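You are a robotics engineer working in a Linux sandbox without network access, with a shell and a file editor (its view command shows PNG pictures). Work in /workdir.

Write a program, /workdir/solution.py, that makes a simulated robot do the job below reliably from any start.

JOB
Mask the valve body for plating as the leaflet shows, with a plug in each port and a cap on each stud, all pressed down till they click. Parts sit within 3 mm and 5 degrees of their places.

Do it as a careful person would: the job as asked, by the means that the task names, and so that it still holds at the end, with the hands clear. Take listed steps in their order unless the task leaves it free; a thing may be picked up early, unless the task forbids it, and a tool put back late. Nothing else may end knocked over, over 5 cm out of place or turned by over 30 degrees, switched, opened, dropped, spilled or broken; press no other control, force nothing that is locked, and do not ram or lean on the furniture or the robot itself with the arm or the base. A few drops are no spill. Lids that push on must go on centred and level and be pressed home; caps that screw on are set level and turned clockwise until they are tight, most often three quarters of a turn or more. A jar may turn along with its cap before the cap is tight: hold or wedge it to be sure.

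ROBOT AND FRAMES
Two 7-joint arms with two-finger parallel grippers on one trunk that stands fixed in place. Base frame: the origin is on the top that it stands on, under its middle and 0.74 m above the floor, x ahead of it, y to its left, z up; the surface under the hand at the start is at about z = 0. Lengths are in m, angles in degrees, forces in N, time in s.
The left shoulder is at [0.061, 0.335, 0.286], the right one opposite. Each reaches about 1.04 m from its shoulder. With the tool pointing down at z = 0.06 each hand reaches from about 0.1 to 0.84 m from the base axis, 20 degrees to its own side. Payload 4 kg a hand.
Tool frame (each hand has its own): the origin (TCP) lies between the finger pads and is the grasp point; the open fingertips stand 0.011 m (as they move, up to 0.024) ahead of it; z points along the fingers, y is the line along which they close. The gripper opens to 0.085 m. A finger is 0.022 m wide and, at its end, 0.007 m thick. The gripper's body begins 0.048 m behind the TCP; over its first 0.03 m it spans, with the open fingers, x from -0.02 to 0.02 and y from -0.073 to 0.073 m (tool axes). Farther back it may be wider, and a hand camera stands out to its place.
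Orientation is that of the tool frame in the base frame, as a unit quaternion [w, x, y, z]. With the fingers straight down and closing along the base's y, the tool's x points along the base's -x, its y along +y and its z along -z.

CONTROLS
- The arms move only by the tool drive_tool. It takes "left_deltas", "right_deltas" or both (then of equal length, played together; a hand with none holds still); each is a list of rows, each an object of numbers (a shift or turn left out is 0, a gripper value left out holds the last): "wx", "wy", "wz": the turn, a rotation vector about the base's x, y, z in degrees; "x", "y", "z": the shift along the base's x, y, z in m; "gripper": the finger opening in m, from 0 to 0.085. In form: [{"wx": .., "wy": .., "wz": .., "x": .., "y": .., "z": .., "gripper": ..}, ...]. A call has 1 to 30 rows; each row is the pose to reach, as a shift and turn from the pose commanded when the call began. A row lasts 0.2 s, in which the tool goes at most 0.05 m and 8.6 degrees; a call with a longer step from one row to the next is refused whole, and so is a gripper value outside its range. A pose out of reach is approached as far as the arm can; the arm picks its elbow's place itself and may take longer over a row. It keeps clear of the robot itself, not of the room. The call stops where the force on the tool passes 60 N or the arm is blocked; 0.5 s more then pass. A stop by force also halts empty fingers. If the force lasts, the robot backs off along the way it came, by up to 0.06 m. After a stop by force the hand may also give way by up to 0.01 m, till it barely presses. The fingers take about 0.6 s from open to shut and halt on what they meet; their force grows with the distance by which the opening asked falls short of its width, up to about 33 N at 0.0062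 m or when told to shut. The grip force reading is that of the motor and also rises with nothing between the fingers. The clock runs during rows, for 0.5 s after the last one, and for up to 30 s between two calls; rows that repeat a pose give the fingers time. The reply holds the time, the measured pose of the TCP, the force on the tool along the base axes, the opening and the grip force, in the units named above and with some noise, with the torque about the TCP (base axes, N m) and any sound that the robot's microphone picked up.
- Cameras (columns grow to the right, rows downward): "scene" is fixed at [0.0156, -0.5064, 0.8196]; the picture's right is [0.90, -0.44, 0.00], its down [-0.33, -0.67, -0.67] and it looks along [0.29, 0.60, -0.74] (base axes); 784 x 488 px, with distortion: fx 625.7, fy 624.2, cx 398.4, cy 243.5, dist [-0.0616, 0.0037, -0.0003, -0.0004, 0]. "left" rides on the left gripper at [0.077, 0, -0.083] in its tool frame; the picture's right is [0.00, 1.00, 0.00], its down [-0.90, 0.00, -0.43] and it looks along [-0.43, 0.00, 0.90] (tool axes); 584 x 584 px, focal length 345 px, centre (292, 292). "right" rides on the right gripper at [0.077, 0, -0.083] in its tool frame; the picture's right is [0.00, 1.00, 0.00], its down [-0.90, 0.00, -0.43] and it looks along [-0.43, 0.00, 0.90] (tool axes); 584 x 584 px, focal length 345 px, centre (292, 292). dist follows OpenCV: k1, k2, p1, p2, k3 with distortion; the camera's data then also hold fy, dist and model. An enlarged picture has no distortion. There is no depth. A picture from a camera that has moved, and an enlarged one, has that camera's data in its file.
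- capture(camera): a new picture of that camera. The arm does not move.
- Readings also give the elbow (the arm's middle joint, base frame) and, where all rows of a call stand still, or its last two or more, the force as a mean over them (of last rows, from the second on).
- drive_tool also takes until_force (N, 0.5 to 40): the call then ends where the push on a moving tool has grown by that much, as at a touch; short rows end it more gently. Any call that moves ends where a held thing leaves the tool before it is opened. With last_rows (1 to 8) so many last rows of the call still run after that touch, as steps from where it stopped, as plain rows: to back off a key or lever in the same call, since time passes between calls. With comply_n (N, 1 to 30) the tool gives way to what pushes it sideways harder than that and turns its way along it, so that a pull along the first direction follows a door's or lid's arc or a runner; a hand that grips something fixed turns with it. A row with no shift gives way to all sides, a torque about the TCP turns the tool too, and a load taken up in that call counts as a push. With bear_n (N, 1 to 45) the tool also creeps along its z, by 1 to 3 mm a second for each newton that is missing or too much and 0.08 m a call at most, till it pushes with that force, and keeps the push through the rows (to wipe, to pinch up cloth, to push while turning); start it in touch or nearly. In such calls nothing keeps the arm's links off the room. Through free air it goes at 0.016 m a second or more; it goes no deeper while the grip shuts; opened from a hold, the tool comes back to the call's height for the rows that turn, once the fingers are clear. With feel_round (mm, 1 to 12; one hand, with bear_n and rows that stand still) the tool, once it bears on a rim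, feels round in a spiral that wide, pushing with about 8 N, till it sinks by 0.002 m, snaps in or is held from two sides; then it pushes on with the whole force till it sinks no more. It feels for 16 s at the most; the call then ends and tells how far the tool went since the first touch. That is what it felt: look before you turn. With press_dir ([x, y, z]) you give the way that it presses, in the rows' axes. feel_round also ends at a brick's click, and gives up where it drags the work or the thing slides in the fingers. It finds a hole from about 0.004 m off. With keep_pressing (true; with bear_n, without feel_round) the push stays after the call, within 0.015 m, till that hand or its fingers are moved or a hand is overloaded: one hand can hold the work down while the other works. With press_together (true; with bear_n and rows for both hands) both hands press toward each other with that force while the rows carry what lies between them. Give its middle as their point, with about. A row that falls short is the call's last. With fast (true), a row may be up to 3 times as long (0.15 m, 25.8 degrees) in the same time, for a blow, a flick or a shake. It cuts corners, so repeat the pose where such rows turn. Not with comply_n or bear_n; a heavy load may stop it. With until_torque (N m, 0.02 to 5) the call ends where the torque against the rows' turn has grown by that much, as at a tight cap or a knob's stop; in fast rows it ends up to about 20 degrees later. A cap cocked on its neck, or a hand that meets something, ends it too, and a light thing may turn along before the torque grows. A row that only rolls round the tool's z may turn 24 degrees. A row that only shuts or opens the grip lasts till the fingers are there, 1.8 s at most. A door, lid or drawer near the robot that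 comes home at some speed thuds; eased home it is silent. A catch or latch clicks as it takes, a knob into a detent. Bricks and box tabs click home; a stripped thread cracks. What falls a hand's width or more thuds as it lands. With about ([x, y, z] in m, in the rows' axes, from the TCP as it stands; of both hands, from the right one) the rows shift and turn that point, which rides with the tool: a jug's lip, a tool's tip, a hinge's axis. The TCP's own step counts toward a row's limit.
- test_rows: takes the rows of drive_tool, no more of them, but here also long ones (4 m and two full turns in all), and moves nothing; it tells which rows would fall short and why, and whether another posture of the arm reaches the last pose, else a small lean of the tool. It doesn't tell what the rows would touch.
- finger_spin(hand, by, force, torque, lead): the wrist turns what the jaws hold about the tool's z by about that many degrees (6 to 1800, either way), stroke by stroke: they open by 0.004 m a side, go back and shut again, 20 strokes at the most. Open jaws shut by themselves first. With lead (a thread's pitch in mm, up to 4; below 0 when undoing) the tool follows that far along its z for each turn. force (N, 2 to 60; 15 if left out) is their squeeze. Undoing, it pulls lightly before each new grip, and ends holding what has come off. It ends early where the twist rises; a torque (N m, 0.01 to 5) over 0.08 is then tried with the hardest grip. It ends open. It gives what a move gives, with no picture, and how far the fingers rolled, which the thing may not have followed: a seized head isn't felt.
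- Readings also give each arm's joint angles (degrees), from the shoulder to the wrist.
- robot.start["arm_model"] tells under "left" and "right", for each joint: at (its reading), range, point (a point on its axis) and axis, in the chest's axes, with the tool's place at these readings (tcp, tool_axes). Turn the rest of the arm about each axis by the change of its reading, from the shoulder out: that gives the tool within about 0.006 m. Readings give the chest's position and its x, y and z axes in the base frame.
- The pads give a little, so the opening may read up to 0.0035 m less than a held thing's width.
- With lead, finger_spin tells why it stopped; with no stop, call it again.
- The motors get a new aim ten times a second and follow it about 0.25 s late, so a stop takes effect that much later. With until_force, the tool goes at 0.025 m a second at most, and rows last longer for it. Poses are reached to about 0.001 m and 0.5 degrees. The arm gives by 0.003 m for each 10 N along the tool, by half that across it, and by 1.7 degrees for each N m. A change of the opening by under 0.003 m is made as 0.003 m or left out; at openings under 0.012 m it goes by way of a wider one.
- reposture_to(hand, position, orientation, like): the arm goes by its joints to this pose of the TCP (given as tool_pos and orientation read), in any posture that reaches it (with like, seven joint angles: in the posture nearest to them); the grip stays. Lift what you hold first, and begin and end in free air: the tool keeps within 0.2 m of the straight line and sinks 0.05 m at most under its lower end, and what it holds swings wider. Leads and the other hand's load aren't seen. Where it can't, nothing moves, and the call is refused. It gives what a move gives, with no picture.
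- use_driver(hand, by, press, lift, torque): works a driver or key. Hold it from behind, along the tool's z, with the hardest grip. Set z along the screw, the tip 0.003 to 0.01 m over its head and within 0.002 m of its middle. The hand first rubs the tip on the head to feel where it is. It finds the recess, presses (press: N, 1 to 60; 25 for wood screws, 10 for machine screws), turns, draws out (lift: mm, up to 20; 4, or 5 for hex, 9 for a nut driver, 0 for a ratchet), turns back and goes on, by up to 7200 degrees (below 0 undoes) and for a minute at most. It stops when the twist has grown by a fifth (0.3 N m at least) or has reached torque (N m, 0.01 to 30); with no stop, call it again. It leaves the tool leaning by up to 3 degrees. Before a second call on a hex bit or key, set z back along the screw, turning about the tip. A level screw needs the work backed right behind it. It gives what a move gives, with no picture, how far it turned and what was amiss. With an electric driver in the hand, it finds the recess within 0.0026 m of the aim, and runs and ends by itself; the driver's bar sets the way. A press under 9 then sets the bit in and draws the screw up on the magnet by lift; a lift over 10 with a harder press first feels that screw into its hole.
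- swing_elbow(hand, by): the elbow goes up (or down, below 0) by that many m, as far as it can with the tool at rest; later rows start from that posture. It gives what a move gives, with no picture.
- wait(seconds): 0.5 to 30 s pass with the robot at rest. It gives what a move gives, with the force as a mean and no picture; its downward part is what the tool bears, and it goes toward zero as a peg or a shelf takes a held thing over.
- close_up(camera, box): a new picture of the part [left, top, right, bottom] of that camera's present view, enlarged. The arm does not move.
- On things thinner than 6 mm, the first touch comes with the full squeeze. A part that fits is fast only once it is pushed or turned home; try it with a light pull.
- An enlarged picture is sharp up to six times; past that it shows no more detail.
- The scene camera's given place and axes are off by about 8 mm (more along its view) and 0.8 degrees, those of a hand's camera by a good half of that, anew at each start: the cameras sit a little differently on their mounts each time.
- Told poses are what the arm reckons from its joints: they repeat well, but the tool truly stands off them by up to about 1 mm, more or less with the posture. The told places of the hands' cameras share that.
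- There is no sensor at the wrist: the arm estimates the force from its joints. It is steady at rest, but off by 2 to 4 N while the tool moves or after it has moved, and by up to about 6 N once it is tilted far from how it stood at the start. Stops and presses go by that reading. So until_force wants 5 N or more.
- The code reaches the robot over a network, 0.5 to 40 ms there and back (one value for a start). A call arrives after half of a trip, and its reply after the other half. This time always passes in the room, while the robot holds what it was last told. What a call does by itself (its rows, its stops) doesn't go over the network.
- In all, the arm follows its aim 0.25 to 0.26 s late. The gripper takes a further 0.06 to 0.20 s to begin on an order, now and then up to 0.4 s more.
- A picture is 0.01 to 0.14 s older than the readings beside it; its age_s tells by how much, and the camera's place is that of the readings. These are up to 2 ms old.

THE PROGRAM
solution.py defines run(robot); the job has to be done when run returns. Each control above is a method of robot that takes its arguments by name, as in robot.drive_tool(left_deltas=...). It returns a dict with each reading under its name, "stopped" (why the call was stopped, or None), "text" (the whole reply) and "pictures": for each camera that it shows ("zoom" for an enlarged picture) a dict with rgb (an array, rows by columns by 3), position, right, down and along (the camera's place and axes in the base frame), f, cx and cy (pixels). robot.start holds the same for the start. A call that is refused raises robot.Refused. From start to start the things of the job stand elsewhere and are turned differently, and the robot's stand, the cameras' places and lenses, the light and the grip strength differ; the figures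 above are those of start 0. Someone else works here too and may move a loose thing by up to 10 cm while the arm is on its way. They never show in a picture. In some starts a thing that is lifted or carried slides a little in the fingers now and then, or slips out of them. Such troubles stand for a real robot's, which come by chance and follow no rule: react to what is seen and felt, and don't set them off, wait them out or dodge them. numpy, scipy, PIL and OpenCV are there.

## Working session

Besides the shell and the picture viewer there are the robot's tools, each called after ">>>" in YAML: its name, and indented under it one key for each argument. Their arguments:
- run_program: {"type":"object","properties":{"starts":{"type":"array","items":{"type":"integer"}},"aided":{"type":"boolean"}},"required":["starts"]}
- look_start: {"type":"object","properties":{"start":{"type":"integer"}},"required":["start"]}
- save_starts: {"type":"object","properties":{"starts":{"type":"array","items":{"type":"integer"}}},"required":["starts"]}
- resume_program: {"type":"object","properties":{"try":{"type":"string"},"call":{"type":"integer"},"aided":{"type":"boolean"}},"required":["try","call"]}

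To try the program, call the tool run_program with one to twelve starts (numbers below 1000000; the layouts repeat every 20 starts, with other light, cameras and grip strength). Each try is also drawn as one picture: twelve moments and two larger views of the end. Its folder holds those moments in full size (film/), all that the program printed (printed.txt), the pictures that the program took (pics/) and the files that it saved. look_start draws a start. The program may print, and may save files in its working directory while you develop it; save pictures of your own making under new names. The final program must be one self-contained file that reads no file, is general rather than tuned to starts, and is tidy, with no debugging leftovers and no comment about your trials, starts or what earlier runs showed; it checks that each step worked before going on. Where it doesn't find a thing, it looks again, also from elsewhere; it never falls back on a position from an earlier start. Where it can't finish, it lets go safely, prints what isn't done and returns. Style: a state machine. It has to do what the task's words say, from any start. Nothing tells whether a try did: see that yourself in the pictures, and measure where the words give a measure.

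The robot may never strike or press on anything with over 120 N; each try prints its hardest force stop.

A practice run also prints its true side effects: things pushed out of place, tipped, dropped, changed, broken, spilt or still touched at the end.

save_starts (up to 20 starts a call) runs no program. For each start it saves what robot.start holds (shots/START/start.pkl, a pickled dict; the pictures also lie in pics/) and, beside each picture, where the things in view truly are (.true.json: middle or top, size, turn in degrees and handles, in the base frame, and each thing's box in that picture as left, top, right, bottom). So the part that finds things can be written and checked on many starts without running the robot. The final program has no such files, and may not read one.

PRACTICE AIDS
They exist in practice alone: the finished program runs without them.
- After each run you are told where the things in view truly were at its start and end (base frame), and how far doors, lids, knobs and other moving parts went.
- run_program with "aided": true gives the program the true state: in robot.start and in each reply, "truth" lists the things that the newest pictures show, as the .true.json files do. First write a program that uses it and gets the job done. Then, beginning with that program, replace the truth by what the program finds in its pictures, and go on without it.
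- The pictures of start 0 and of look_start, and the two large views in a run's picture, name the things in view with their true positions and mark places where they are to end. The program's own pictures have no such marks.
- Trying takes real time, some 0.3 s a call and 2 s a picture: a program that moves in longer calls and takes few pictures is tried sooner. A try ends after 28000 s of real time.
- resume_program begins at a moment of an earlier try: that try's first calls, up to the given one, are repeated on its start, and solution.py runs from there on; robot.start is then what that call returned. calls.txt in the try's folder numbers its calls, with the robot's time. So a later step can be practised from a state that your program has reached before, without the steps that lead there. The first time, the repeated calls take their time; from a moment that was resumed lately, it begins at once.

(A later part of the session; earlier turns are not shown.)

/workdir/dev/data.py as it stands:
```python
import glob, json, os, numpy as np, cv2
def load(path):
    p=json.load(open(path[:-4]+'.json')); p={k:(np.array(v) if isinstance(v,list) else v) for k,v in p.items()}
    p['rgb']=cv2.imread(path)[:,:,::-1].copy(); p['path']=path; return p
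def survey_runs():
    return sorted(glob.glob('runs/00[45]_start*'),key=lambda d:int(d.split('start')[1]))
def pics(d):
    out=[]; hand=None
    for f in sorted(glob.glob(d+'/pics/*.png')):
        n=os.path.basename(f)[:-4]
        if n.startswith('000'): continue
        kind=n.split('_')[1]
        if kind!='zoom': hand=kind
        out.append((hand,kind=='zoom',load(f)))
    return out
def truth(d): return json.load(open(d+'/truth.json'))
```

```bash
cd /workdir && ls && ls dev dev/src
```

```text
dev
pics
runs
shots
solution.py
start0
dev:
a.png
b.png
ba0.py
cal0.npy
cals.pkl
col.py
common.py
data.py
exp1.py
exp2.py
geo0.py
ik.py
lib0.py
mont.py
motion0.py
sheet.py
sheet0.png
sheet1.png
sheet2.png
sheet3.png
sheet4.png
src
t_cal.py
t_grip.py
t_hand.py
t_ho.py
t_leaf.py
t_parts.py
t_rig.py
t_rig2.py
views.py

dev/src:
a_base.py
b_vision.py
c_room.py
d_hands.py
```

```bash
cd /workdir && cat dev/src/a_base.py
```

```text
"""Masks the valve body: large plugs, small plugs, then caps, as the leaflet lists them.

The parts lie on their sides. One hand picks a part up by its front end and offers it to the
other, which takes it from behind, along its axis, and presses it straight down till it clicks.
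Both hand cameras are first calibrated on the valve body's ports. Lengths are in m, angles in
degrees, forces in N.
"""
from dataclasses import dataclass, replace
from itertools import product

import cv2
import numpy as np
from scipy.ndimage import gaussian_filter1d, map_coordinates
from scipy.optimize import least_squares
from scipy.spatial import cKDTree
from scipy.spatial.transform import Rotation

MM = 0.001
UP = np.array([0.0, 0.0, 1.0])
DOWN = np.diag([-1.0, 1.0, -1.0])


# ---------------------------------------------------------------- geometry

def unit(vector):
    vector = np.asarray(vector, float)
    return vector / np.linalg.norm(vector)


def turn(rotation_vector):
    return Rotation.from_rotvec(rotation_vector, degrees=True).as_matrix()


def frame(z, x):
    """Axes with this z, and x as near to the given one as may be."""
    z = unit(z)
    x = unit(np.asarray(x, float) - z * np.dot(x, z))
    return np.c_[x, np.cross(z, x), z]


def frame_round(z):
    return frame(z, np.eye(3)[np.argmin(np.abs(z))])


def heading(angle):
    return np.array([np.cos(np.radians(angle)), np.sin(np.radians(angle)), 0.0])


def bearing(vector):
    return np.degrees(np.arctan2(vector[1], vector[0]))


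def angle_between(a, b):
    return np.degrees(np.arccos(np.clip(unit(a) @ unit(b), -1, 1)))


def nearest_turn(angle, to):
    return to + (angle - to + 180) % 360 - 180


def circle(count):
    angles = np.linspace(0, 2 * np.pi, count, endpoint=False)
    return np.c_[np.cos(angles), np.sin(angles), np.zeros(count)]


def soften(errors, scale):
    """Residuals whose squares add up to a Cauchy loss, so that outliers hardly count."""
    return np.sign(errors) * np.sqrt(np.log1p((errors / scale) ** 2))


@dataclass
class Pose:
    at: np.ndarray
    axes: np.ndarray

    def outward(self, points):
        return self.at + np.asarray(points) @ self.axes.T

    def inward(self, points):
        return (np.asarray(points) - self.at) @ self.axes

    def __matmul__(self, other):
        return Pose(self.outward(other.at), self.axes @ other.axes)

    def inverse(self):
        return Pose(-self.at @ self.axes, self.axes.T)

    def shifted(self, shift):
        return Pose(self.at + shift, self.axes)

    def backed(self, distance):
        return self.shifted(-distance * self.axes[:, 2])


def flat_pose(x, y, yaw, z=0.0):
    return Pose(np.array([x, y, z]), turn(yaw * UP))


@dataclass
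class Solid:
    """A box with three half sizes, or a cylinder along z with its radius and half length."""
    pose: Pose
    half: np.ndarray

    def distance(self, points):
        local = np.abs(self.pose.inward(points))
        if len(self.half) == 2:
            local = np.stack([np.hypot(local[..., 0], local[..., 1]), local[..., 2]], axis=-1)
        excess = local - self.half
        return np.linalg.norm(np.maximum(excess, 0), axis=-1) + np.minimum(excess.max(axis=-1), 0)

    def surface(self, spacing):
        if len(self.half) == 2:
            rings = product(np.linspace(-1, 1, int(2 * self.half[1] / spacing) + 2), circle(16))
            return self.pose.outward([self.half[1] * along * UP + self.half[0] * out for along, out in rings])
        grid = np.array(list(product(*[np.linspace(-1, 1, int(2 * half / spacing) + 2) for half in self.half])))
        return self.pose.outward(grid[np.abs(grid).max(axis=1) == 1] * self.half)

    def moved(self, by):
        return Solid(by @ self.pose, self.half)


def box(one_corner, other_corner):
    corners = np.array([one_corner, other_corner], float)
    return Solid(Pose(corners.mean(axis=0), np.eye(3)), np.ptp(corners, axis=0) / 2)


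def rod(start, end, radius):
    start, end = np.asarray(start, float), np.asarray(end, float)
    return Solid(Pose((start + end) / 2, frame_round(end - start)), np.array([radius, np.linalg.norm(end - start) / 2]))


# ---------------------------------------------------------------- the gripper

PAD_HALF_WIDTH = 11 * MM


def tip_ahead(width):
    """How far the fingertips stand ahead of the TCP at this opening."""
    return np.sqrt(0.0575 ** 2 - (width / 2 - 0.0057) ** 2) - 0.033


def finger_solids(width, side):
    """The pad, its carrier and the links of one finger, in the tool frame."""
    root = np.array([0, side * width / 2, tip_ahead(width)])
    return [box(root + np.array([-x, side * inner, -front]) * MM, root + np.array([x, side * outer, -back]) * MM)
            for x, inner, outer, front, back in [(11, 0, 7.5, 0, 37.5), (7.5, 7.5, 14, 6, 37.5),
                                                 (14, 4, 22, 34, 44), (19.5, 6, 31, 44, 64)]]


# The knuckles, the boxes on either side of the palm (one holds the camera) and the wrist.
HAND_SOLIDS = [box((-0.02, -0.07, -0.048), (0.02, 0.07, -0.1)), box((-0.06, -0.02, -0.083), (0, 0.02, -0.135)),
               box((0, -0.025, -0.068), (0.1, 0.025, -0.12)), box((0, -0.045, -0.12), (0.08, 0.045, -0.17)),
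               rod((0, 0, -0.075), (0, 0, -0.15), 0.04), rod((0, 0, -0.15), (0, 0, -0.36), 0.048)]


# ---------------------------------------------------------------- the things of the job

class Kind:
    """A turned part. Its z axis runs from the front end, which goes in first, to the back."""

    def __init__(self, name, colour, pieces, rest, front_grip, back_grip, sunk):
        self.name, self.colour = name, colour
        self.profile = [np.array(piece) * MM for piece in pieces]
        self.pieces = [np.vstack([radius * circle(32) + along * UP for along, radius in piece])
                       for piece in self.profile]
        self.length, self.radius = np.vstack(self.profile).max(axis=0)
        self.back_radius = self.profile[-1][:, 1].max()
        self.rest_height, self.rest_slope = rest[0] * MM, rest[1]
        self.front_grip, self.back_grip = front_grip * MM, back_grip * MM
        self.sunk = sunk * MM


# pieces: convex stretches as (distance from the front end, radius); rest: height of the front end
# and slope of the axis when it lies on its side; front_grip, back_grip: how far from the front end
# the picking and the pressing fingers reach; sunk: depth of the front end under the valve's top.
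LARGE_PLUG = Kind("large plug", "red",
                  [[(0, 6.1), (7, 7.7), (14, 7.7)], [(14, 11.5), (17, 11.5)],
                   [(17, 5.85), (40, 5.85), (41, 5.0)]], (15.1, -13.3), 19.5, 23, 14)
SMALL_PLUG = Kind("small plug", "blue",
                  [[(0, 3.6), (7, 5.2), (14, 5.2)], [(14, 9.0), (17, 9.0)],
                   [(17, 5.85), (40, 5.85), (41, 5.0)]], (11.2, -7.5), 19.5, 23, 14)
CAP = Kind("cap", "yellow", [[(0, 8.5), (27, 8.5), (28, 7.6)]], (8.5, 0), 12, 15, 0)

VALVE_HALF = np.array([75, 42]) * MM
VALVE_TOP, STUD_TOP, STUD_RADIUS = 42 * MM, 64 * MM, 5 * MM
PORT_RADIUS = {LARGE_PLUG: 8 * MM, SMALL_PLUG: 5.5 * MM}
PORT_CHAMFER = 1 * MM
SITES = [(kind, np.array([x, y, 0]) * MM) for kind, x, y in [
    (LARGE_PLUG, 18, 21), (LARGE_PLUG, -18, -21), (SMALL_PLUG, -54, 21), (SMALL_PLUG, 18, -21),
    (CAP, -54, -21), (CAP, 54, 21), (CAP, 54, -21)]]


@dataclass
class Part:
    """match tells how well it fitted the pictures; squash is what a grip leaves of its width along y."""
    kind: Kind
    pose: Pose
    match: float = 0.0
    squash: float = 1.0

    @property
    def axis(self):
        return self.pose.axes[:, 2]

    @property
    def middle(self):
        return self.pose.outward(self.kind.length / 2 * UP)

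    @property
    def pieces(self):
        return [self.pose.outward(piece * [1, self.squash, 1]) for piece in self.kind.pieces]

    @property
    def solids(self):
        return [rod(piece[0, 0] * UP, piece[-1, 0] * UP, piece[:, 1].max()).moved(self.pose)
                for piece in self.kind.profile]

    def moved(self, by):
        return replace(self, pose=by @ self.pose)

    def squashed(self, direction, squash):
        axes = frame(self.axis, np.cross(direction, self.axis))
        return replace(self, pose=Pose(self.pose.at, axes), squash=min(squash, 1.0))


def lying_part(kind, middle, direction, floor):
    slope = np.radians(kind.rest_slope)
    axis = heading(direction) * np.cos(slope) + UP * np.sin(slope)
    front = np.r_[(middle - axis * kind.length / 2)[:2], floor + kind.rest_height]
    return Part(kind, Pose(front, frame_round(axis)))


def seated_part(valve, site):
    kind, place = SITES[site]
    return Part(kind, Pose(valve.outward(place) - kind.sunk * UP, np.eye(3)))
```

```bash
cd /workdir && cat dev/src/b_vision.py
```

```text
# ---------------------------------------------------------------- pictures

CAMERA_MOUNT = Pose(np.array([0.077, 0.0, -0.083]), frame([-0.429, 0, 0.9033], [0, 1, 0]))
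PICTURE_SIZE, FOCAL_LENGTH = 584, 345.2
# Hue range, least saturation, and a mix of red, green and blue that is zero on greys.
COLOURS = {"red": (-20, 14, 0.42, (1, -1.5, 0.5)), "blue": (205, 240, 0.42, (-0.5, -0.5, 1)),
           "yellow": (39, 62, 0.55, (-0.3, 1, -0.7)), "wood": (16, 39, 0.26, (1, 0, -1))}


class Camera:
    """What is known of a hand camera: its colour cast, and how it truly sits on its mount."""

    def __init__(self):
        self.white = None
        self.offset = Pose(np.zeros(3), np.eye(3))


class View:
    """A picture with the camera's place. The camera's axes are right, down and along."""

    def __init__(self, picture, camera, tcp):
        self.camera = camera
        self.told = Pose(tcp, frame(picture["along"], picture["right"]) @ CAMERA_MOUNT.axes.T) @ CAMERA_MOUNT
        self.focal, self.centre = picture["f"], np.array([picture["cx"], picture["cy"]])
        rgb = picture["rgb"].astype(np.float32)
        if camera.white is None:
            camera.white = np.median(rgb[60:350, 60:520], axis=(0, 1))
        self.rgb = cv2.GaussianBlur(rgb / camera.white, (0, 0), 0.7)
        self.hsv = cv2.cvtColor(self.rgb, cv2.COLOR_RGB2HSV)
        self.brightness = np.log(self.rgb.mean(axis=2) + 0.08)
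        self.hidden = np.pad(np.zeros((PICTURE_SIZE - 6,) * 2, np.uint8), 3, constant_values=1)

    @property
    def eye(self):
        return self.told @ self.camera.offset

    def project(self, points):
        local = self.eye.inward(points)
        return self.centre + self.focal * local[..., :2] / np.maximum(local[..., 2:], 1e-3)

    def on_level(self, pixels, height, eye=None):
        """Where the rays through these pixels meet a level plane."""
        eye = eye or self.eye
        flat = (np.asarray(pixels, float) - self.centre) / self.focal
        rays = np.concatenate([flat, np.ones_like(flat[..., :1])], axis=-1) @ eye.axes.T
        return eye.at + rays * (height - eye.at[2]) / np.minimum(rays[..., 2:], -1e-3)

    def pixel_size(self, point):
        return self.eye.inward(point)[2] / self.focal

    def silhouette(self, pieces):
        canvas = np.zeros_like(self.hidden)
        for piece in pieces:
            corners = np.clip(self.project(piece) - 0.5, -4000, 4000)
            cv2.fillConvexPoly(canvas, cv2.convexHull(np.int32(corners * 16)), 1, shift=4)
        return canvas

    def hide_fingers(self, tool, width):
        """Marks where fingers cover or mirror what they hold; one that stands behind it does neither."""
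        for side in (-1, 1):
            if side * tool.inward(self.eye.at)[1] > -0.03:
                solids = [Solid(tool @ solid.pose, solid.half + 1.2 * MM) for solid in finger_solids(width, side)]
                self.hidden |= self.silhouette([solid.surface(1.0) for solid in solids])

    def clear_at(self, pixels):
        pixels = np.clip(pixels, 0, PICTURE_SIZE - 1).astype(int)
        return self.hidden[pixels[..., 1], pixels[..., 0]] == 0

    def shows(self, points):
        return self.clear_at(self.project(points))

    def mask(self, colour):
        low, high, least, _ = COLOURS[colour]
        hue, saturation, value = cv2.split(self.hsv)
        found = ((hue - low) % 360 < high - low) & (saturation > least) & (saturation * value > 0.07)
        return cv2.morphologyEx(found.astype(np.uint8), cv2.MORPH_OPEN, np.ones((3, 3), np.uint8))

    def sharpened(self, border, colour):
        """Moves a border's points to where the colour falls off fastest; shadows' soft borders drop out."""
        smooth = gaussian_filter1d(border, 2.0, axis=0, mode="wrap")
        tangent = np.roll(smooth, -1, axis=0) - np.roll(smooth, 1, axis=0)
        normal = tangent[:, ::-1] * [-1, 1] / (np.linalg.norm(tangent, axis=1)[:, None] + 1e-9)
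        steps = np.linspace(-3.5, 3.5, 29)
        chroma = sample(self.rgb @ np.float32(COLOURS[colour][3]), smooth[:, None] + steps[:, None] * normal[:, None])
        points = smooth + normal * peak_place(-np.gradient(chroma, axis=1), steps)[:, None]
        return points[self.clear_at(points) & (chroma[:, -1] < 0.5 * chroma.max(axis=1))]

    def outline(self, colour, near, reach):
        """The edge points of this colour's patches that come within reach of a point."""
        pixel, radius = self.project(near), reach / self.pixel_size(near)
        points = np.vstack([np.zeros((0, 2))] + [
            self.sharpened(border, colour) for border in borders(self.mask(colour))
            if np.linalg.norm(border - pixel, axis=1).min() < radius])
        return points[np.linalg.norm(points - pixel, axis=1) < radius]

    def gaps(self, pixels, pieces):
        """How many pixels each point lies outside the silhouette of these convex pieces."""
        gaps = []
        for piece in pieces:
            corners = self.project(piece)
            hull = corners[cv2.convexHull(corners.astype(np.float32), returnPoints=False)[:, 0]]
            normals = (np.roll(hull, -1, axis=0) - hull)[:, ::-1] * [1, -1]
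            normals /= np.linalg.norm(normals, axis=1)[:, None] + 1e-12
            gaps.append((pixels @ normals.T - (hull * normals).sum(axis=1)).max(axis=1))
        return np.min(gaps, axis=0)

    def match(self, pixels, pieces, tolerance):
        """The share of the pieces' silhouette along which edge points were found."""
        border = np.vstack([np.zeros((0, 2))] + borders(self.silhouette(pieces)))
        if not len(border) or not len(pixels):
            return 0.0
        distances, _ = cKDTree(pixels).query(border[self.clear_at(border)])
        found = np.sum(distances < 1.2 + tolerance / self.pixel_size(pieces[0][0]))
        return float(found / max(len(distances), 0.3 * len(border)))


def borders(mask):
    """The outer borders of a mask's patches, as pixel coordinates."""
    found, _ = cv2.findContours(mask, cv2.RETR_EXTERNAL, cv2.CHAIN_APPROX_NONE)
    return [border[:, 0] + 0.5 for border in found if len(border) >= 16]


def grown(mask, pixels):
    return cv2.dilate(mask, np.ones((2 * pixels + 1,) * 2, np.uint8))


def sample(image, pixels):
    return map_coordinates(image, [pixels[..., 1] - 0.5, pixels[..., 0] - 0.5], order=1, mode="nearest")


def peak_place(profiles, steps):
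    """The middle of each row's highest peak."""
    highest = steps[profiles.argmax(axis=1)][:, None]
    weights = np.maximum(profiles - 0.6 * profiles.max(axis=1)[:, None], 0) + 1e-12
    weights *= np.abs(steps - highest) < 0.25 * np.ptp(steps)
    return weights @ steps / weights.sum(axis=1)


def thinned(points, count):
    return points[::max(1, len(points) // count)]


# ---------------------------------------------------------------- finding parts

def fit_part(guess, views, bounds, reach=10 * MM):
    """Fits a part's silhouette to its colour's edges; bounds(part) gives further residuals."""
    kind = guess.kind
    edges = [view.outline(kind.colour, guess.middle, kind.length / 2 + reach) for view in views]
    if min(len(points) for points in edges) < 12:
        return replace(guess, match=0.0)
    used = [thinned(points, 110) for points in edges]
    half = Pose(kind.length / 2 * UP, np.eye(3))

    def placed(change):
        return replace(guess, pose=guess.pose @ half @ Pose(change[:3] * MM, turn([*change[3:], 0])) @ half.inverse())

    def residuals(change, scale):
        part = placed(change)
        pieces = part.pieces
        return np.concatenate([bounds(part)] + [
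            soften(view.gaps(points, pieces) * view.pixel_size(part.middle), scale) * np.sqrt(60 / len(points))
            for view, points in zip(views, used)])

    change = np.zeros(5)
    for scale in (2 * MM, 0.3 * MM):
        change = least_squares(residuals, change, args=(scale,), method="lm", max_nfev=120, xtol=1e-4, ftol=1e-4).x
    part = placed(change)
    return replace(part, match=np.mean([view.match(points, part.pieces, 0.4 * MM)
                                        for view, points in zip(views, edges)]))


def lying_on(floor):
    def bounds(part):
        slope = np.degrees(np.arcsin(part.axis[2]))
        return [(part.pose.at[2] - floor - part.kind.rest_height) / (0.2 * MM), (slope - part.kind.rest_slope) / 0.3]
    return bounds


def patches(view, mask, height):
    """Each patch of a mask as a box of this height on the table, its x along its longer side."""
    found = []
    for border in borders(mask):
        middle, sides, angle = cv2.minAreaRect(np.float32(view.on_level(border, 12 * MM)[:, :2] / MM))
        pose = flat_pose(*np.array(middle) * MM, angle + 90 * (sides[0] < sides[1]), height / 2)
        found.append(Solid(pose, np.array([max(sides) * MM, min(sides) * MM, height]) / 2))
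    return found


# ---------------------------------------------------------------- finding the valve body

def level_map(view, image, height, corner, shape):
    """The image as it would lie on a level plane, at a pixel a millimetre, x down the rows."""
    grid = np.moveaxis(np.indices(shape), 0, -1) * MM + corner
    points = np.dstack([grid, np.full(shape, height)])
    return sample(image, view.project(points)), view.shows(points)


def disc_mean(image, outer, inner=-1.0):
    radii = np.linalg.norm(np.indices((41, 41)) - 20, axis=0)
    kernel = np.float32((radii <= outer) & (radii > inner))
    return cv2.filter2D(image, -1, kernel / kernel.sum())


def search_valve(view, filled):
    """The valve body's rough pose from the pattern of its ports, open or plugged, or None."""
    corner, shape = np.array([0.0, -0.48]), (500, 960)
    brightness, shown = level_map(view, view.brightness, VALVE_TOP, corner, shape)
    saturation, _ = level_map(view, view.hsv[..., 1], VALVE_TOP, corner, shape)
    scores = []
    for site, (kind, _) in enumerate(SITES[:4]):
        if site in filled:
            coloured, _ = level_map(view, np.float32(view.mask(kind.colour)), VALVE_TOP, corner, shape)
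            radius = kind.radius / MM
            score = disc_mean(coloured, radius) - disc_mean(coloured, radius + 5, radius + 1)
        else:
            radius = PORT_RADIUS[kind] / MM
            contrast = disc_mean(brightness, radius + 5, radius + 2) - disc_mean(brightness, radius - 1)
            score = np.tanh(contrast / 0.5) * (disc_mean(saturation, radius + 6, radius + 2) < 0.22)
        scores.append(np.pad(np.sqrt(np.maximum(score, 0)) * shown, 60))
    best = (0.0, None)
    for yaw in range(0, 360, 2):
        total = np.ones(shape, np.float32)
        for score, (_, place) in zip(scores, SITES):
            row, column = np.rint(60 + (turn(yaw * UP) @ place)[:2] / MM).astype(int)
            total *= score[row:row + shape[0], column:column + shape[1]]
        cell = np.unravel_index(total.argmax(), shape)
        if total[cell] > best[0]:
            best = total[cell], flat_pose(*(corner + np.array(cell) * MM), yaw, VALVE_TOP)
    return best


def port_edge(view, valve, site, reach):
    """The pixels at which a port's dark bore ends, looked for within reach of where it should."""
    kind, place = SITES[site]
    steps = np.linspace(-reach, reach, 41)
    middle, spokes = valve.outward(place) - PORT_CHAMFER * UP, circle(36)
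    points = middle + spokes[:, None] * (PORT_RADIUS[kind] + steps[:, None])
    rise = np.gradient(sample(view.brightness, view.project(points)), steps / MM, axis=1)
    edge = middle + spokes * (PORT_RADIUS[kind] + peak_place(rise, steps))[:, None]
    return view.project(edge[(rise.max(axis=1) > 0.08) & view.shows(edge)])


def port_errors(view, valve, site, pixels, eye=None):
    kind, place = SITES[site]
    points = view.on_level(pixels, valve.at[2] - PORT_CHAMFER, eye)
    return np.linalg.norm((points - valve.outward(place))[:, :2], axis=1) - PORT_RADIUS[kind]


def fit_valve(view, guess, filled):
    """Refines the valve body's pose on its open ports and seated plugs; also tells each one's match."""
    valve = guess

    def errors(pose, site, pixels):
        if site not in filled:
            return port_errors(view, pose, site, pixels)
        plug = seated_part(pose, site)
        pieces = [plug.pose.outward(piece) for piece in plug.kind.pieces[1:]]
        return view.gaps(pixels, pieces) * view.pixel_size(pose.at)

    def edge(site, reach):
        if site not in filled:
            return port_edge(view, valve, site, reach)
        pixels = view.outline(SITES[site][0].colour, seated_part(valve, site).middle + 6 * MM * UP, 24 * MM)
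        return thinned(pixels[np.abs(errors(valve, site, pixels)) < 2 * reach], 40)

    for reach in (3.5 * MM, 2 * MM, 1.5 * MM):
        edges = [edge(site, reach) for site in range(4)]
        if sum(len(pixels) for pixels in edges) < 20:
            return guess, np.zeros(4)

        def residuals(change):
            pose = valve @ flat_pose(change[0] * MM, change[1] * MM, change[2])
            return soften(np.concatenate([errors(pose, *item) for item in enumerate(edges)]), reach / 6)

        x, y, yaw = least_squares(residuals, np.zeros(3), method="lm", xtol=1e-4, ftol=1e-4).x
        valve = valve @ flat_pose(x * MM, y * MM, yaw)
    return valve, np.array([np.sum(np.abs(errors(valve, site, pixels)) < 0.7 * MM) / max(len(pixels), 36)
                            for site, pixels in enumerate(edges)])


def calibrate(camera, sightings):
    """Finds the camera's offset that makes its views of the open ports agree.

    sightings holds each view with the valve body's pose as seen in it. Returns the valve body's
    pose and the largest typical error of a view.
    """
    start = sightings[-1][1]
    edges = [[port_edge(view, valve, site, 2 * MM) for site in range(4)] for view, valve in sightings]

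    def unpack(values):
        return (Pose(values[:3] * MM, turn(values[3:6])),
                start @ flat_pose(values[6] * MM, values[7] * MM, values[8], values[9] * MM))

    def errors(values):
        offset, valve = unpack(values)
        return [np.concatenate([port_errors(view, valve, site, pixels, view.told @ offset)
                                for site, pixels in enumerate(ports)])
                for (view, _), ports in zip(sightings, edges)]

    def residuals(values, scale):
        expected = np.r_[values[:3] / 5, values[3:6] / 0.5, values[9] / 0.7]
        return np.r_[0.3 * soften(np.concatenate(errors(values)), scale), expected]

    values = np.zeros(10)
    for scale in (4 * MM, 1 * MM, 0.3 * MM):
        values = least_squares(residuals, values, args=(scale,), method="lm").x
    camera.offset, valve = unpack(values)
    return valve, max(np.median(np.abs(each)) for each in errors(values))
```

```bash
cd /workdir && cat dev/src/c_room.py dev/src/d_hands.py; cat dev/exp1.py; cat dev/common.py
```

```text
# ---------------------------------------------------------------- the room

# The mast's foot, bracket, plate and pole, and the columns of the arms.
ROBOT_SOLIDS = [rod((0, 0, 0), (0, 0, 0.045), 0.049), box((-0.04, -0.032, 0), (0.04, 0.032, 0.09)),
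                box((-0.1, -0.028, 0.085), (0.076, 0.028, 0.112)), rod((-0.022, 0, 0.085), (-0.2, 0, 0.7), 0.02),
                rod((0.06, 0.33, 0), (0.06, 0.33, 0.75), 0.05), rod((0.06, -0.33, 0), (0.06, -0.33, 0.75), 0.05)]
LEAFLET_NEAREST, LEAFLET_WIDTH, LEAFLET_LEAN = 0.39, 0.42, 28


def leaflet_solid(foot):
    """The leaflet as a wall that leans back from its foot and runs on to either side."""
    return box((0, -0.7, -0.1), (0.2, 0.7, 0.31)).moved(foot @ Pose(np.zeros(3), turn([0, LEAFLET_LEAN, 0])))


def find_leaflet(views):
    """The foot of the leaflet: the nearest long straight step from the table up to white."""
    corner, shape, window = np.array([0.3, -0.48]), (300, 960), int(LEAFLET_WIDTH / MM)
    steps = np.zeros(shape, np.float32)
    for view in views:
        brightness, shown = level_map(view, view.brightness, 0.0, corner, shape)
        saturation, _ = level_map(view, view.hsv[..., 1], 0.0, corner, shape)
        plain = 1 - grown(np.uint8((saturation > 0.25) | ~shown), 4)
        steps = np.maximum(steps, np.clip(gaussian_filter1d(brightness, 1.5, axis=0, order=1) / 0.03, 0, 1) * plain)
    lines = []
    for slope in np.linspace(-0.35, 0.35, 141):
        shear = np.float32([[1, 0, 0], [slope, 1, -slope * shape[1] / 2]])
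        straight = cv2.warpAffine(steps, shear, shape[::-1], flags=cv2.INTER_LINEAR | cv2.WARP_INVERSE_MAP)
        scores = cv2.blur(straight, (window, 1), borderType=cv2.BORDER_CONSTANT).max(axis=1)
        lines += [(score, row, slope) for row, score in enumerate(scores) if score > 0.5]
    if not lines:
        return flat_pose(LEAFLET_NEAREST, 0, 0)
    _, row, slope = max(lines, key=lambda line: line[0] - line[1] / 150)
    return flat_pose(corner[0] + row * MM, 0, -np.degrees(np.arctan(slope)))

# ---------------------------------------------------------------- the arms

SIDES = {"left": 1, "right": -1}
SHOULDER = np.array([0.06, 0.33, 0.286])
UPPER_ARM, FOREARM, WRIST_LENGTH = 0.42, 0.315, 0.309
JOINT_LIMITS = np.array([175, 126, 175, 145, 175, 117, 175])


class Setback(Exception):
    """A step didn't work out."""


def oriented(yaw, lean=(0, 0, 0)):
    """The axes of a tool that points down, is turned by yaw and then leaned by a rotation vector."""
    return turn(lean) @ turn(yaw * UP) @ DOWN


def yaw_and_lean(axes):
    hinge = np.cross(-UP, axes[:, 2])
    lean = hinge * angle_between(-UP, axes[:, 2]) / max(np.linalg.norm(hinge), 1e-9)
    return bearing((turn(-lean) @ axes @ DOWN)[:, 0]), lean


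class Hand:
    """One arm with its gripper and camera. Both hands share the newest readings."""

    def __init__(self, robot, name, readings):
        self.robot, self.name, self.side, self.readings = robot, name, SIDES[name], readings
        self.camera = Camera()

    def read(self, key):
        return self.readings[f"{self.name}_{key}"]

    @property
    def pose(self):
        w, x, y, z = self.read("orientation")
        return Pose(np.array(self.read("tool_pos")), Rotation.from_quat([x, y, z, w]).as_matrix())

    @property
    def width(self):
        return self.read("gripper_width")

    def joints(self, pose):
        """The joint angles that reach a pose with the elbow up."""
        mirror = np.diag([1, self.side, 1])
        wrist = mirror @ pose.backed(WRIST_LENGTH).at - SHOULDER
        bend = np.arccos(np.clip((wrist @ wrist - UPPER_ARM ** 2 - FOREARM ** 2) / (2 * UPPER_ARM * FOREARM), -1, 1))
        lift = np.degrees(np.arctan2(np.hypot(*wrist[:2]), wrist[2])
                          - np.arctan2(FOREARM * np.sin(bend), UPPER_ARM + FOREARM * np.cos(bend)))
        forearm = turn(bearing(wrist) * UP) @ turn([0, lift + np.degrees(bend), 0])
        tool = forearm.T @ mirror @ pose.axes @ mirror @ turn(180 * UP)
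        roll = (bearing(tool[:, 2]) + 90) % 180 - 90
        tool = turn(-roll * UP) @ tool
        pitch = np.degrees(np.arctan2(tool[0, 2], tool[2, 2]))
        return np.array([-bearing(wrist), lift, 0, np.degrees(bend), roll, pitch, bearing(tool[1, 1::-1])])

    def easy_yaw(self, pose):
        """The yaw at which the last joint is in the middle of its range."""
        return bearing(pose.backed(WRIST_LENGTH).at - SHOULDER * [1, self.side, 1]) + 180 * self.side

    def path(self, ways, step, angle_step):
        """Poses in short steps through the ways, turning so that the last joint keeps in range."""
        at, (yaw, lean) = self.pose.at, yaw_and_lean(self.pose.axes)
        yaw = nearest_turn(yaw, self.easy_yaw(self.pose) - self.side * self.read("joint angles")[6])
        poses = []
        for way in ways:
            next_yaw, next_lean = yaw_and_lean(way.axes)
            next_yaw = nearest_turn(next_yaw, self.easy_yaw(way))
            swing = np.linalg.norm([*(next_lean - lean), next_yaw - yaw])
            count = int(max(np.linalg.norm(way.at - at) / step, swing / angle_step)) + 1
            poses += [Pose(at + (way.at - at) * share,
                           oriented(yaw + (next_yaw - yaw) * share, lean + (next_lean - lean) * share))
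                      for share in np.arange(1, count + 1) / count]
            at, yaw, lean = way.at, next_yaw, next_lean
        return poses

    def deltas(self, poses, start, width=None):
        rows = [dict(zip(("x", "y", "z", "wx", "wy", "wz"), np.r_[
            pose.at - start.at, Rotation.from_matrix(pose.axes @ start.axes.T).as_rotvec(degrees=True)
        ].tolist())) for pose in poses]
        if width is not None:
            rows[0]["gripper"] = float(width)
        return {f"{self.name}_deltas": rows}

    def reaches(self, *ways):
        reply = self.robot.test_rows(**self.deltas(self.path(ways, 0.15, 30), self.pose))
        return "every row is in reach" in reply["text"]

    def drive(self, poses, start, width=None, **options):
        reply = self.robot.drive_tool(**self.deltas(poses, start, width), **options)
        self.readings.update(reply)
        return reply

    def go(self, *ways, width=None, step=0.04, **options):
        poses, start = self.path(ways, step, 7) + [ways[-1]], self.pose
        for first in range(0, len(poses), 30):
            reply = self.drive(poses[first:first + 30], start, width, **options)
            if reply["stopped"] or "out of reach" in reply["text"]:
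                raise Setback(f"the {self.name} hand didn't get through: {reply['stopped'] or 'out of reach'}")
            start = poses[first:first + 30][-1]

    def travel(self, goal):
        """Goes through free air by the joints, in hops along the straight line, with the elbow up."""
        for pose in self.path([goal], 0.3, 120):
            orientation = np.roll(Rotation.from_matrix(pose.axes).as_quat(), 1)
            try:
                self.readings.update(self.robot.reposture_to(
                    hand=self.name, position=pose.at.tolist(), orientation=orientation.tolist(),
                    like=np.clip(self.joints(pose), -JOINT_LIMITS, JOINT_LIMITS).tolist()))
            except self.robot.Refused as refusal:
                raise Setback(f"the {self.name} hand found no way: {refusal}") from None

    def settle(self, pose):
        """Takes out what a move has left of its error."""
        for _ in range(3):
            if np.linalg.norm(self.pose.at - pose.at) < 0.25 * MM:
                return
            self.go(pose)

    def grip(self, width):
        self.drive([self.pose] * 2, self.pose, width)

    def look(self, at=None, reach=None):
        """A picture; with a point, an enlarged one of what lies within reach of it."""
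        if at is None:
            return View(self.robot.capture(camera=self.name)["pictures"][self.name], self.camera)
        local = (self.pose @ CAMERA_MOUNT @ self.camera.offset).inward(at)
        half = int(np.clip(FOCAL_LENGTH * reach / local[2], 49, PICTURE_SIZE / 2))
        middle = np.clip(PICTURE_SIZE / 2 + FOCAL_LENGTH * local[:2] / local[2], half, PICTURE_SIZE - half)
        box = [int(edge) for edge in (*(middle.round() - half), *(middle.round() + half))]
        return View(self.robot.close_up(camera=self.name, box=box)["pictures"]["zoom"], self.camera)

np.set_printoptions(precision=2,suppress=True,linewidth=190)
def tip_ahead(w): return .011+np.sqrt(.0575**2-(.037-(.0854-w)/2)**2)-.044
def run(robot):
    rd=dict(robot.start); H={n:Hand(robot,n,rd) for n in SIDES}; log=open('log.txt','w')
    import pickle; views=[]; look=Hand.look
    def spy(h,*a):
        v=look(h,*a); views.append(dict(hand=h.name,told=(v.told.at,v.told.axes),off=(h.camera.offset.at,h.camera.offset.axes),white=h.camera.white,rd={k:x for k,x in rd.items() if k not in('pictures','truth')})); pickle.dump(views,open('views.pkl','wb')); return v
    Hand.look=spy
    def P(*a): print(*a,file=log,flush=True)
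    def st(h,tag): P(tag,h.name,'t',rd['t'],'p',h.read('tool_pos'),'q',h.read('joint angles'),'F',h.read('force'),'w',h.width,'g',h.read('grasp_force'))
    T=robot.start['truth']
    V=np.array([t for t in T if t['name']=='valve body'][0]['centre']); V[2]=0.042
    def park(h):
        p=Pose(np.array([0.18,h.side*0.63,0.34]),DOWN); h.travel(Pose(p.at,oriented(h.easy_yaw(p)))); st(h,'park')
    order=sorted(H.values(),key=lambda h:-h.side*h.pose.at[1])
    for h in order:
        p=h.pose; h.go(Pose(np.array([min(p.at[0],0.42),p.at[1],0.36]),p.axes)); park(h)
    valves={}
    for h in order:
        R=oriented(0,[0,25.4,0]); h.travel(Pose(np.array([0.33,0.15*h.side,0.45])-R@CAMERA_MOUNT.at,R)); st(h,'survey'); h.look()
        mid=h.easy_yaw(Pose(V,DOWN)); sight=[]
        for dy,tilt,dist in [(-90,25,0.2),(-90,0,0.2),(0,0,0.25),(90,0,0.2)]:
            for extra in (0,0.04,0.08):
                R=turn([0,0,mid+h.side*dy])@turn([0,tilt,0])@DOWN
                ray=R@unit([-0.3 if tilt==0 else -0.4,0,0.95]); pose=Pose(V-ray*(dist+extra)-R@CAMERA_MOUNT.at,R)
                if h.reaches(pose): break
            else: continue
            h.travel(pose); st(h,'cal'); P(h.joints(pose),(h.pose.at-pose.at)*1e3); v=h.look(V,0.087); sc,val=search_valve(v,set()); sight.append((v,fit_valve(v,val,set())[0]))
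        valves[h.name],e=calibrate(h.camera,sight); P('cal',h.name,e,valves[h.name].at*1e3)
        park(h)
    A,B=H['left'],H['right']; filled=set()
    names={LARGE_PLUG:'large masking plug',SMALL_PLUG:'small masking plug',CAP:'masking cap'}
    for site,kind,idx in [(0,LARGE_PLUG,0),(2,SMALL_PLUG,0),(5,CAP,1)]:
        c=np.array([t for t in T if t['name']==names[kind]][idx]['centre']); P('=====',kind.name,c)
        R=oriented(0); A.travel(Pose(c+[0.0,0,0.2],R)); st(A,'over'); v=A.look(c,0.045)
        g=min(rough_parts(v,kind),key=lambda p:np.linalg.norm(p.middle-c))
        fits=[fit_part(lying_part(kind,g.middle,bearing(g.axis)+f,0),[v],lying_on(kind,0)) for f in (0,180)]
        P([f.match for f in fits]); part=max(fits,key=lambda f:f.match); P(part.middle*1e3,part.axis)
        if kind is CAP:
            s=[v.brightness[tuple(np.int32(v.project(f.pose.at))[::-1])] for f in fits]; part=fits[int(np.argmin(s))]; P('ends',s)
        R=frame(-UP,-part.axis); w=2*kind.radius
        def grasp_of(part):
            R=frame(-UP,-part.axis); at=part.pose.outward((kind.front_grip-0.011)*UP); at[2]=0.003+tip_ahead(w); return Pose(at,R)
        G=grasp_of(part); A.travel(G.backed(0.2)); A.go(G.backed(0.05),width=w+0.014); v=A.look(part.middle,0.04)
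        part2=fit_part(part,[v],lying_on(kind,0)); P('refit',part2.match,(part2.middle-part.middle)*1e3,part2.axis); part=part2
        G=grasp_of(part); A.go(G.backed(0.03)); A.settle(G.backed(0.03)); A.go(G,step=0.01,until_force=10); st(A,'down'); P('err',(A.pose.at-G.at)*1e3)
        A.grip(0); st(A,'grip'); held=part.moved(A.pose.inverse()); P('held',held.pose.at*1e3,held.axis)
        A.go(G.backed(0.2)); st(A,'lift'); v=A.look(A.pose.outward(held.middle),0.04)
        def in_pads(tool):
            def b(pose):
                l=tool.inverse()@pose; return [l.at[1]/(0.3*MM),l.axes[1,2]/0.02]
            return b
        f=fit_part(held.moved(A.pose),[v],in_pads(A.pose)); l=f.moved(A.pose.inverse()); P('held seen',f.match,l.pose.at*1e3,l.axis)
        W=turn([0,15,0]); tb=np.radians(25); zb=W@[0,np.sin(tb),-np.cos(tb)]; za=W@[0,-np.cos(tb),-np.sin(tb)]
        want=Pose(np.array([0.30,0.07,0.17]),frame(-zb,za)); have=Pose(held.pose.at,frame(held.axis,UP))
        OA=want@have.inverse(); A.travel(OA.backed(0.06)); A.go(OA); st(A,'offer')
        RB=frame(zb,W@[1,0,0]); part=held.moved(A.pose)
        def take_of(part,RB):
            return Pose(part.pose.outward((kind.back_grip+tip_ahead(2*kind.back_radius))*UP),frame(-part.axis,RB[:,0]))
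        TB=take_of(part,RB); B.travel(TB.backed(0.14)); B.go(TB.backed(0.045),width=2*kind.back_radius+0.016); st(B,'pre-take')
        va,vb=A.look(part.middle,0.04),B.look(part.middle,0.04)
        fa=fit_part(part,[va],in_pads(A.pose)); fb=fit_part(part,[vb],lambda p:[]); f=fit_part(part,[va,vb],lambda p:[])
        for n,x in (('A',fa),('B',fb),('AB',f)): l=x.moved(TB.inverse()); P(n,'%.2f'%x.match,l.middle*1e3,l.axis)
        f=part; TB=take_of(f,RB); B.go(TB.backed(0.03)); B.settle(TB.backed(0.03)); B.go(TB,step=0.01,until_force=10); st(B,'take'); P('err',(B.pose.at-TB.at)*1e3)
        B.look(); A.look()
        B.grip(0); st(B,'grip'); st(A,'A'); A.grip(w+0.014); st(B,'released'); held=f.moved(B.pose.inverse()); P('heldB',held.pose.at*1e3,held.axis)
        A.go(A.pose.backed(0.04)); part=held.moved(B.pose)
        va,vb=A.look(part.middle,0.04),B.look(part.middle,0.04)
        fb=fit_part(part,[vb],in_pads(B.pose)); f=fit_part(part,[va,vb],lambda p:[])
        for n,x in (('B',fb),('AB',f)): l=x.moved(B.pose.inverse()); P(n,'%.2f'%x.match,l.pose.at*1e3,l.axis)
        A.go(A.pose.backed(0.06),A.pose.backed(0.06).shifted(0.08*UP)); park(A)
        valve=valves[B.name]; R=oriented(B.easy_yaw(valve))
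        def insert_of(valve,held):
            s=seated_part(valve,site); 
            if kind is CAP: s.pose.at[2]+=0.0
            return Pose(s.pose.at,frame(UP,R[:,0]))@Pose(held.pose.at,frame(held.axis,[1,0,0])).inverse()
        I=insert_of(valve,held); gap=0.022 if kind is CAP else 0.014
        B.travel(I.shifted(0.15*UP)); B.go(I.shifted((gap+0.03)*UP)); st(B,'hover')
        v=B.look(); val,m=fit_valve(v,valve,filled); P('valve',(val.at-valve.at)*1e3,m)
        v=B.look(B.pose.outward(held.middle),0.04); fb=fit_part(held.moved(B.pose),[v],in_pads(B.pose)); l=fb.moved(B.pose.inverse()); P('B','%.2f'%fb.match,l.pose.at*1e3,l.axis)
        I=insert_of(val,held); top=I.shifted((gap+0.004)*UP); B.go(top); B.settle(top); st(B,'top'); B.look(B.pose.outward(held.middle),0.04)
        for k in range(1,18):
            r=B.drive([B.pose.shifted(-0.002*UP)]*2,B.pose); P(k,'above %.1f'%((B.pose.at-I.at)[2]*1e3),(B.pose.at-I.at)[:2]*1e3,B.read('force'),B.width,[l for l in r['text'].split('\n') if 'sound' in l or 'click' in l or 'hear' in l])
            if B.read('force')[2]>38: break
        P(r['text']); P([k for k in r]); B.look(B.pose.outward(held.middle),0.04)
        B.drive([B.pose.shifted(0.008*UP)]*2,B.pose); st(B,'unload')
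        B.grip(2*kind.back_radius+0.012); B.go(B.pose.shifted(0.06*UP)); B.look(); 
        if site<4: filled.add(site)
        B.go(B.pose.shifted(0.1*UP)); park(B)
import sys,time,pickle,os; sys.path.insert(0,'dev')
from data import *
exec(''.join(open(f).read() for f in sorted(glob.glob('dev/src/*.py'))))
np.set_printoptions(precision=2,suppress=True,linewidth=190)
_cals=pickle.load(open('dev/cals.pkl','rb'))
def old_view(d,h,p,width=0.085):
    cam=Camera(); cam.white,a,b=_cals[d,h]; cam.offset=Pose(a,b)
    tool=Pose(p['position'],frame(p['along'],p['right']))@CAMERA_MOUNT.inverse()
    v=View(p,cam,tool.at); v.hide_fingers(tool,width); v.raw=p['rgb']; return v
```

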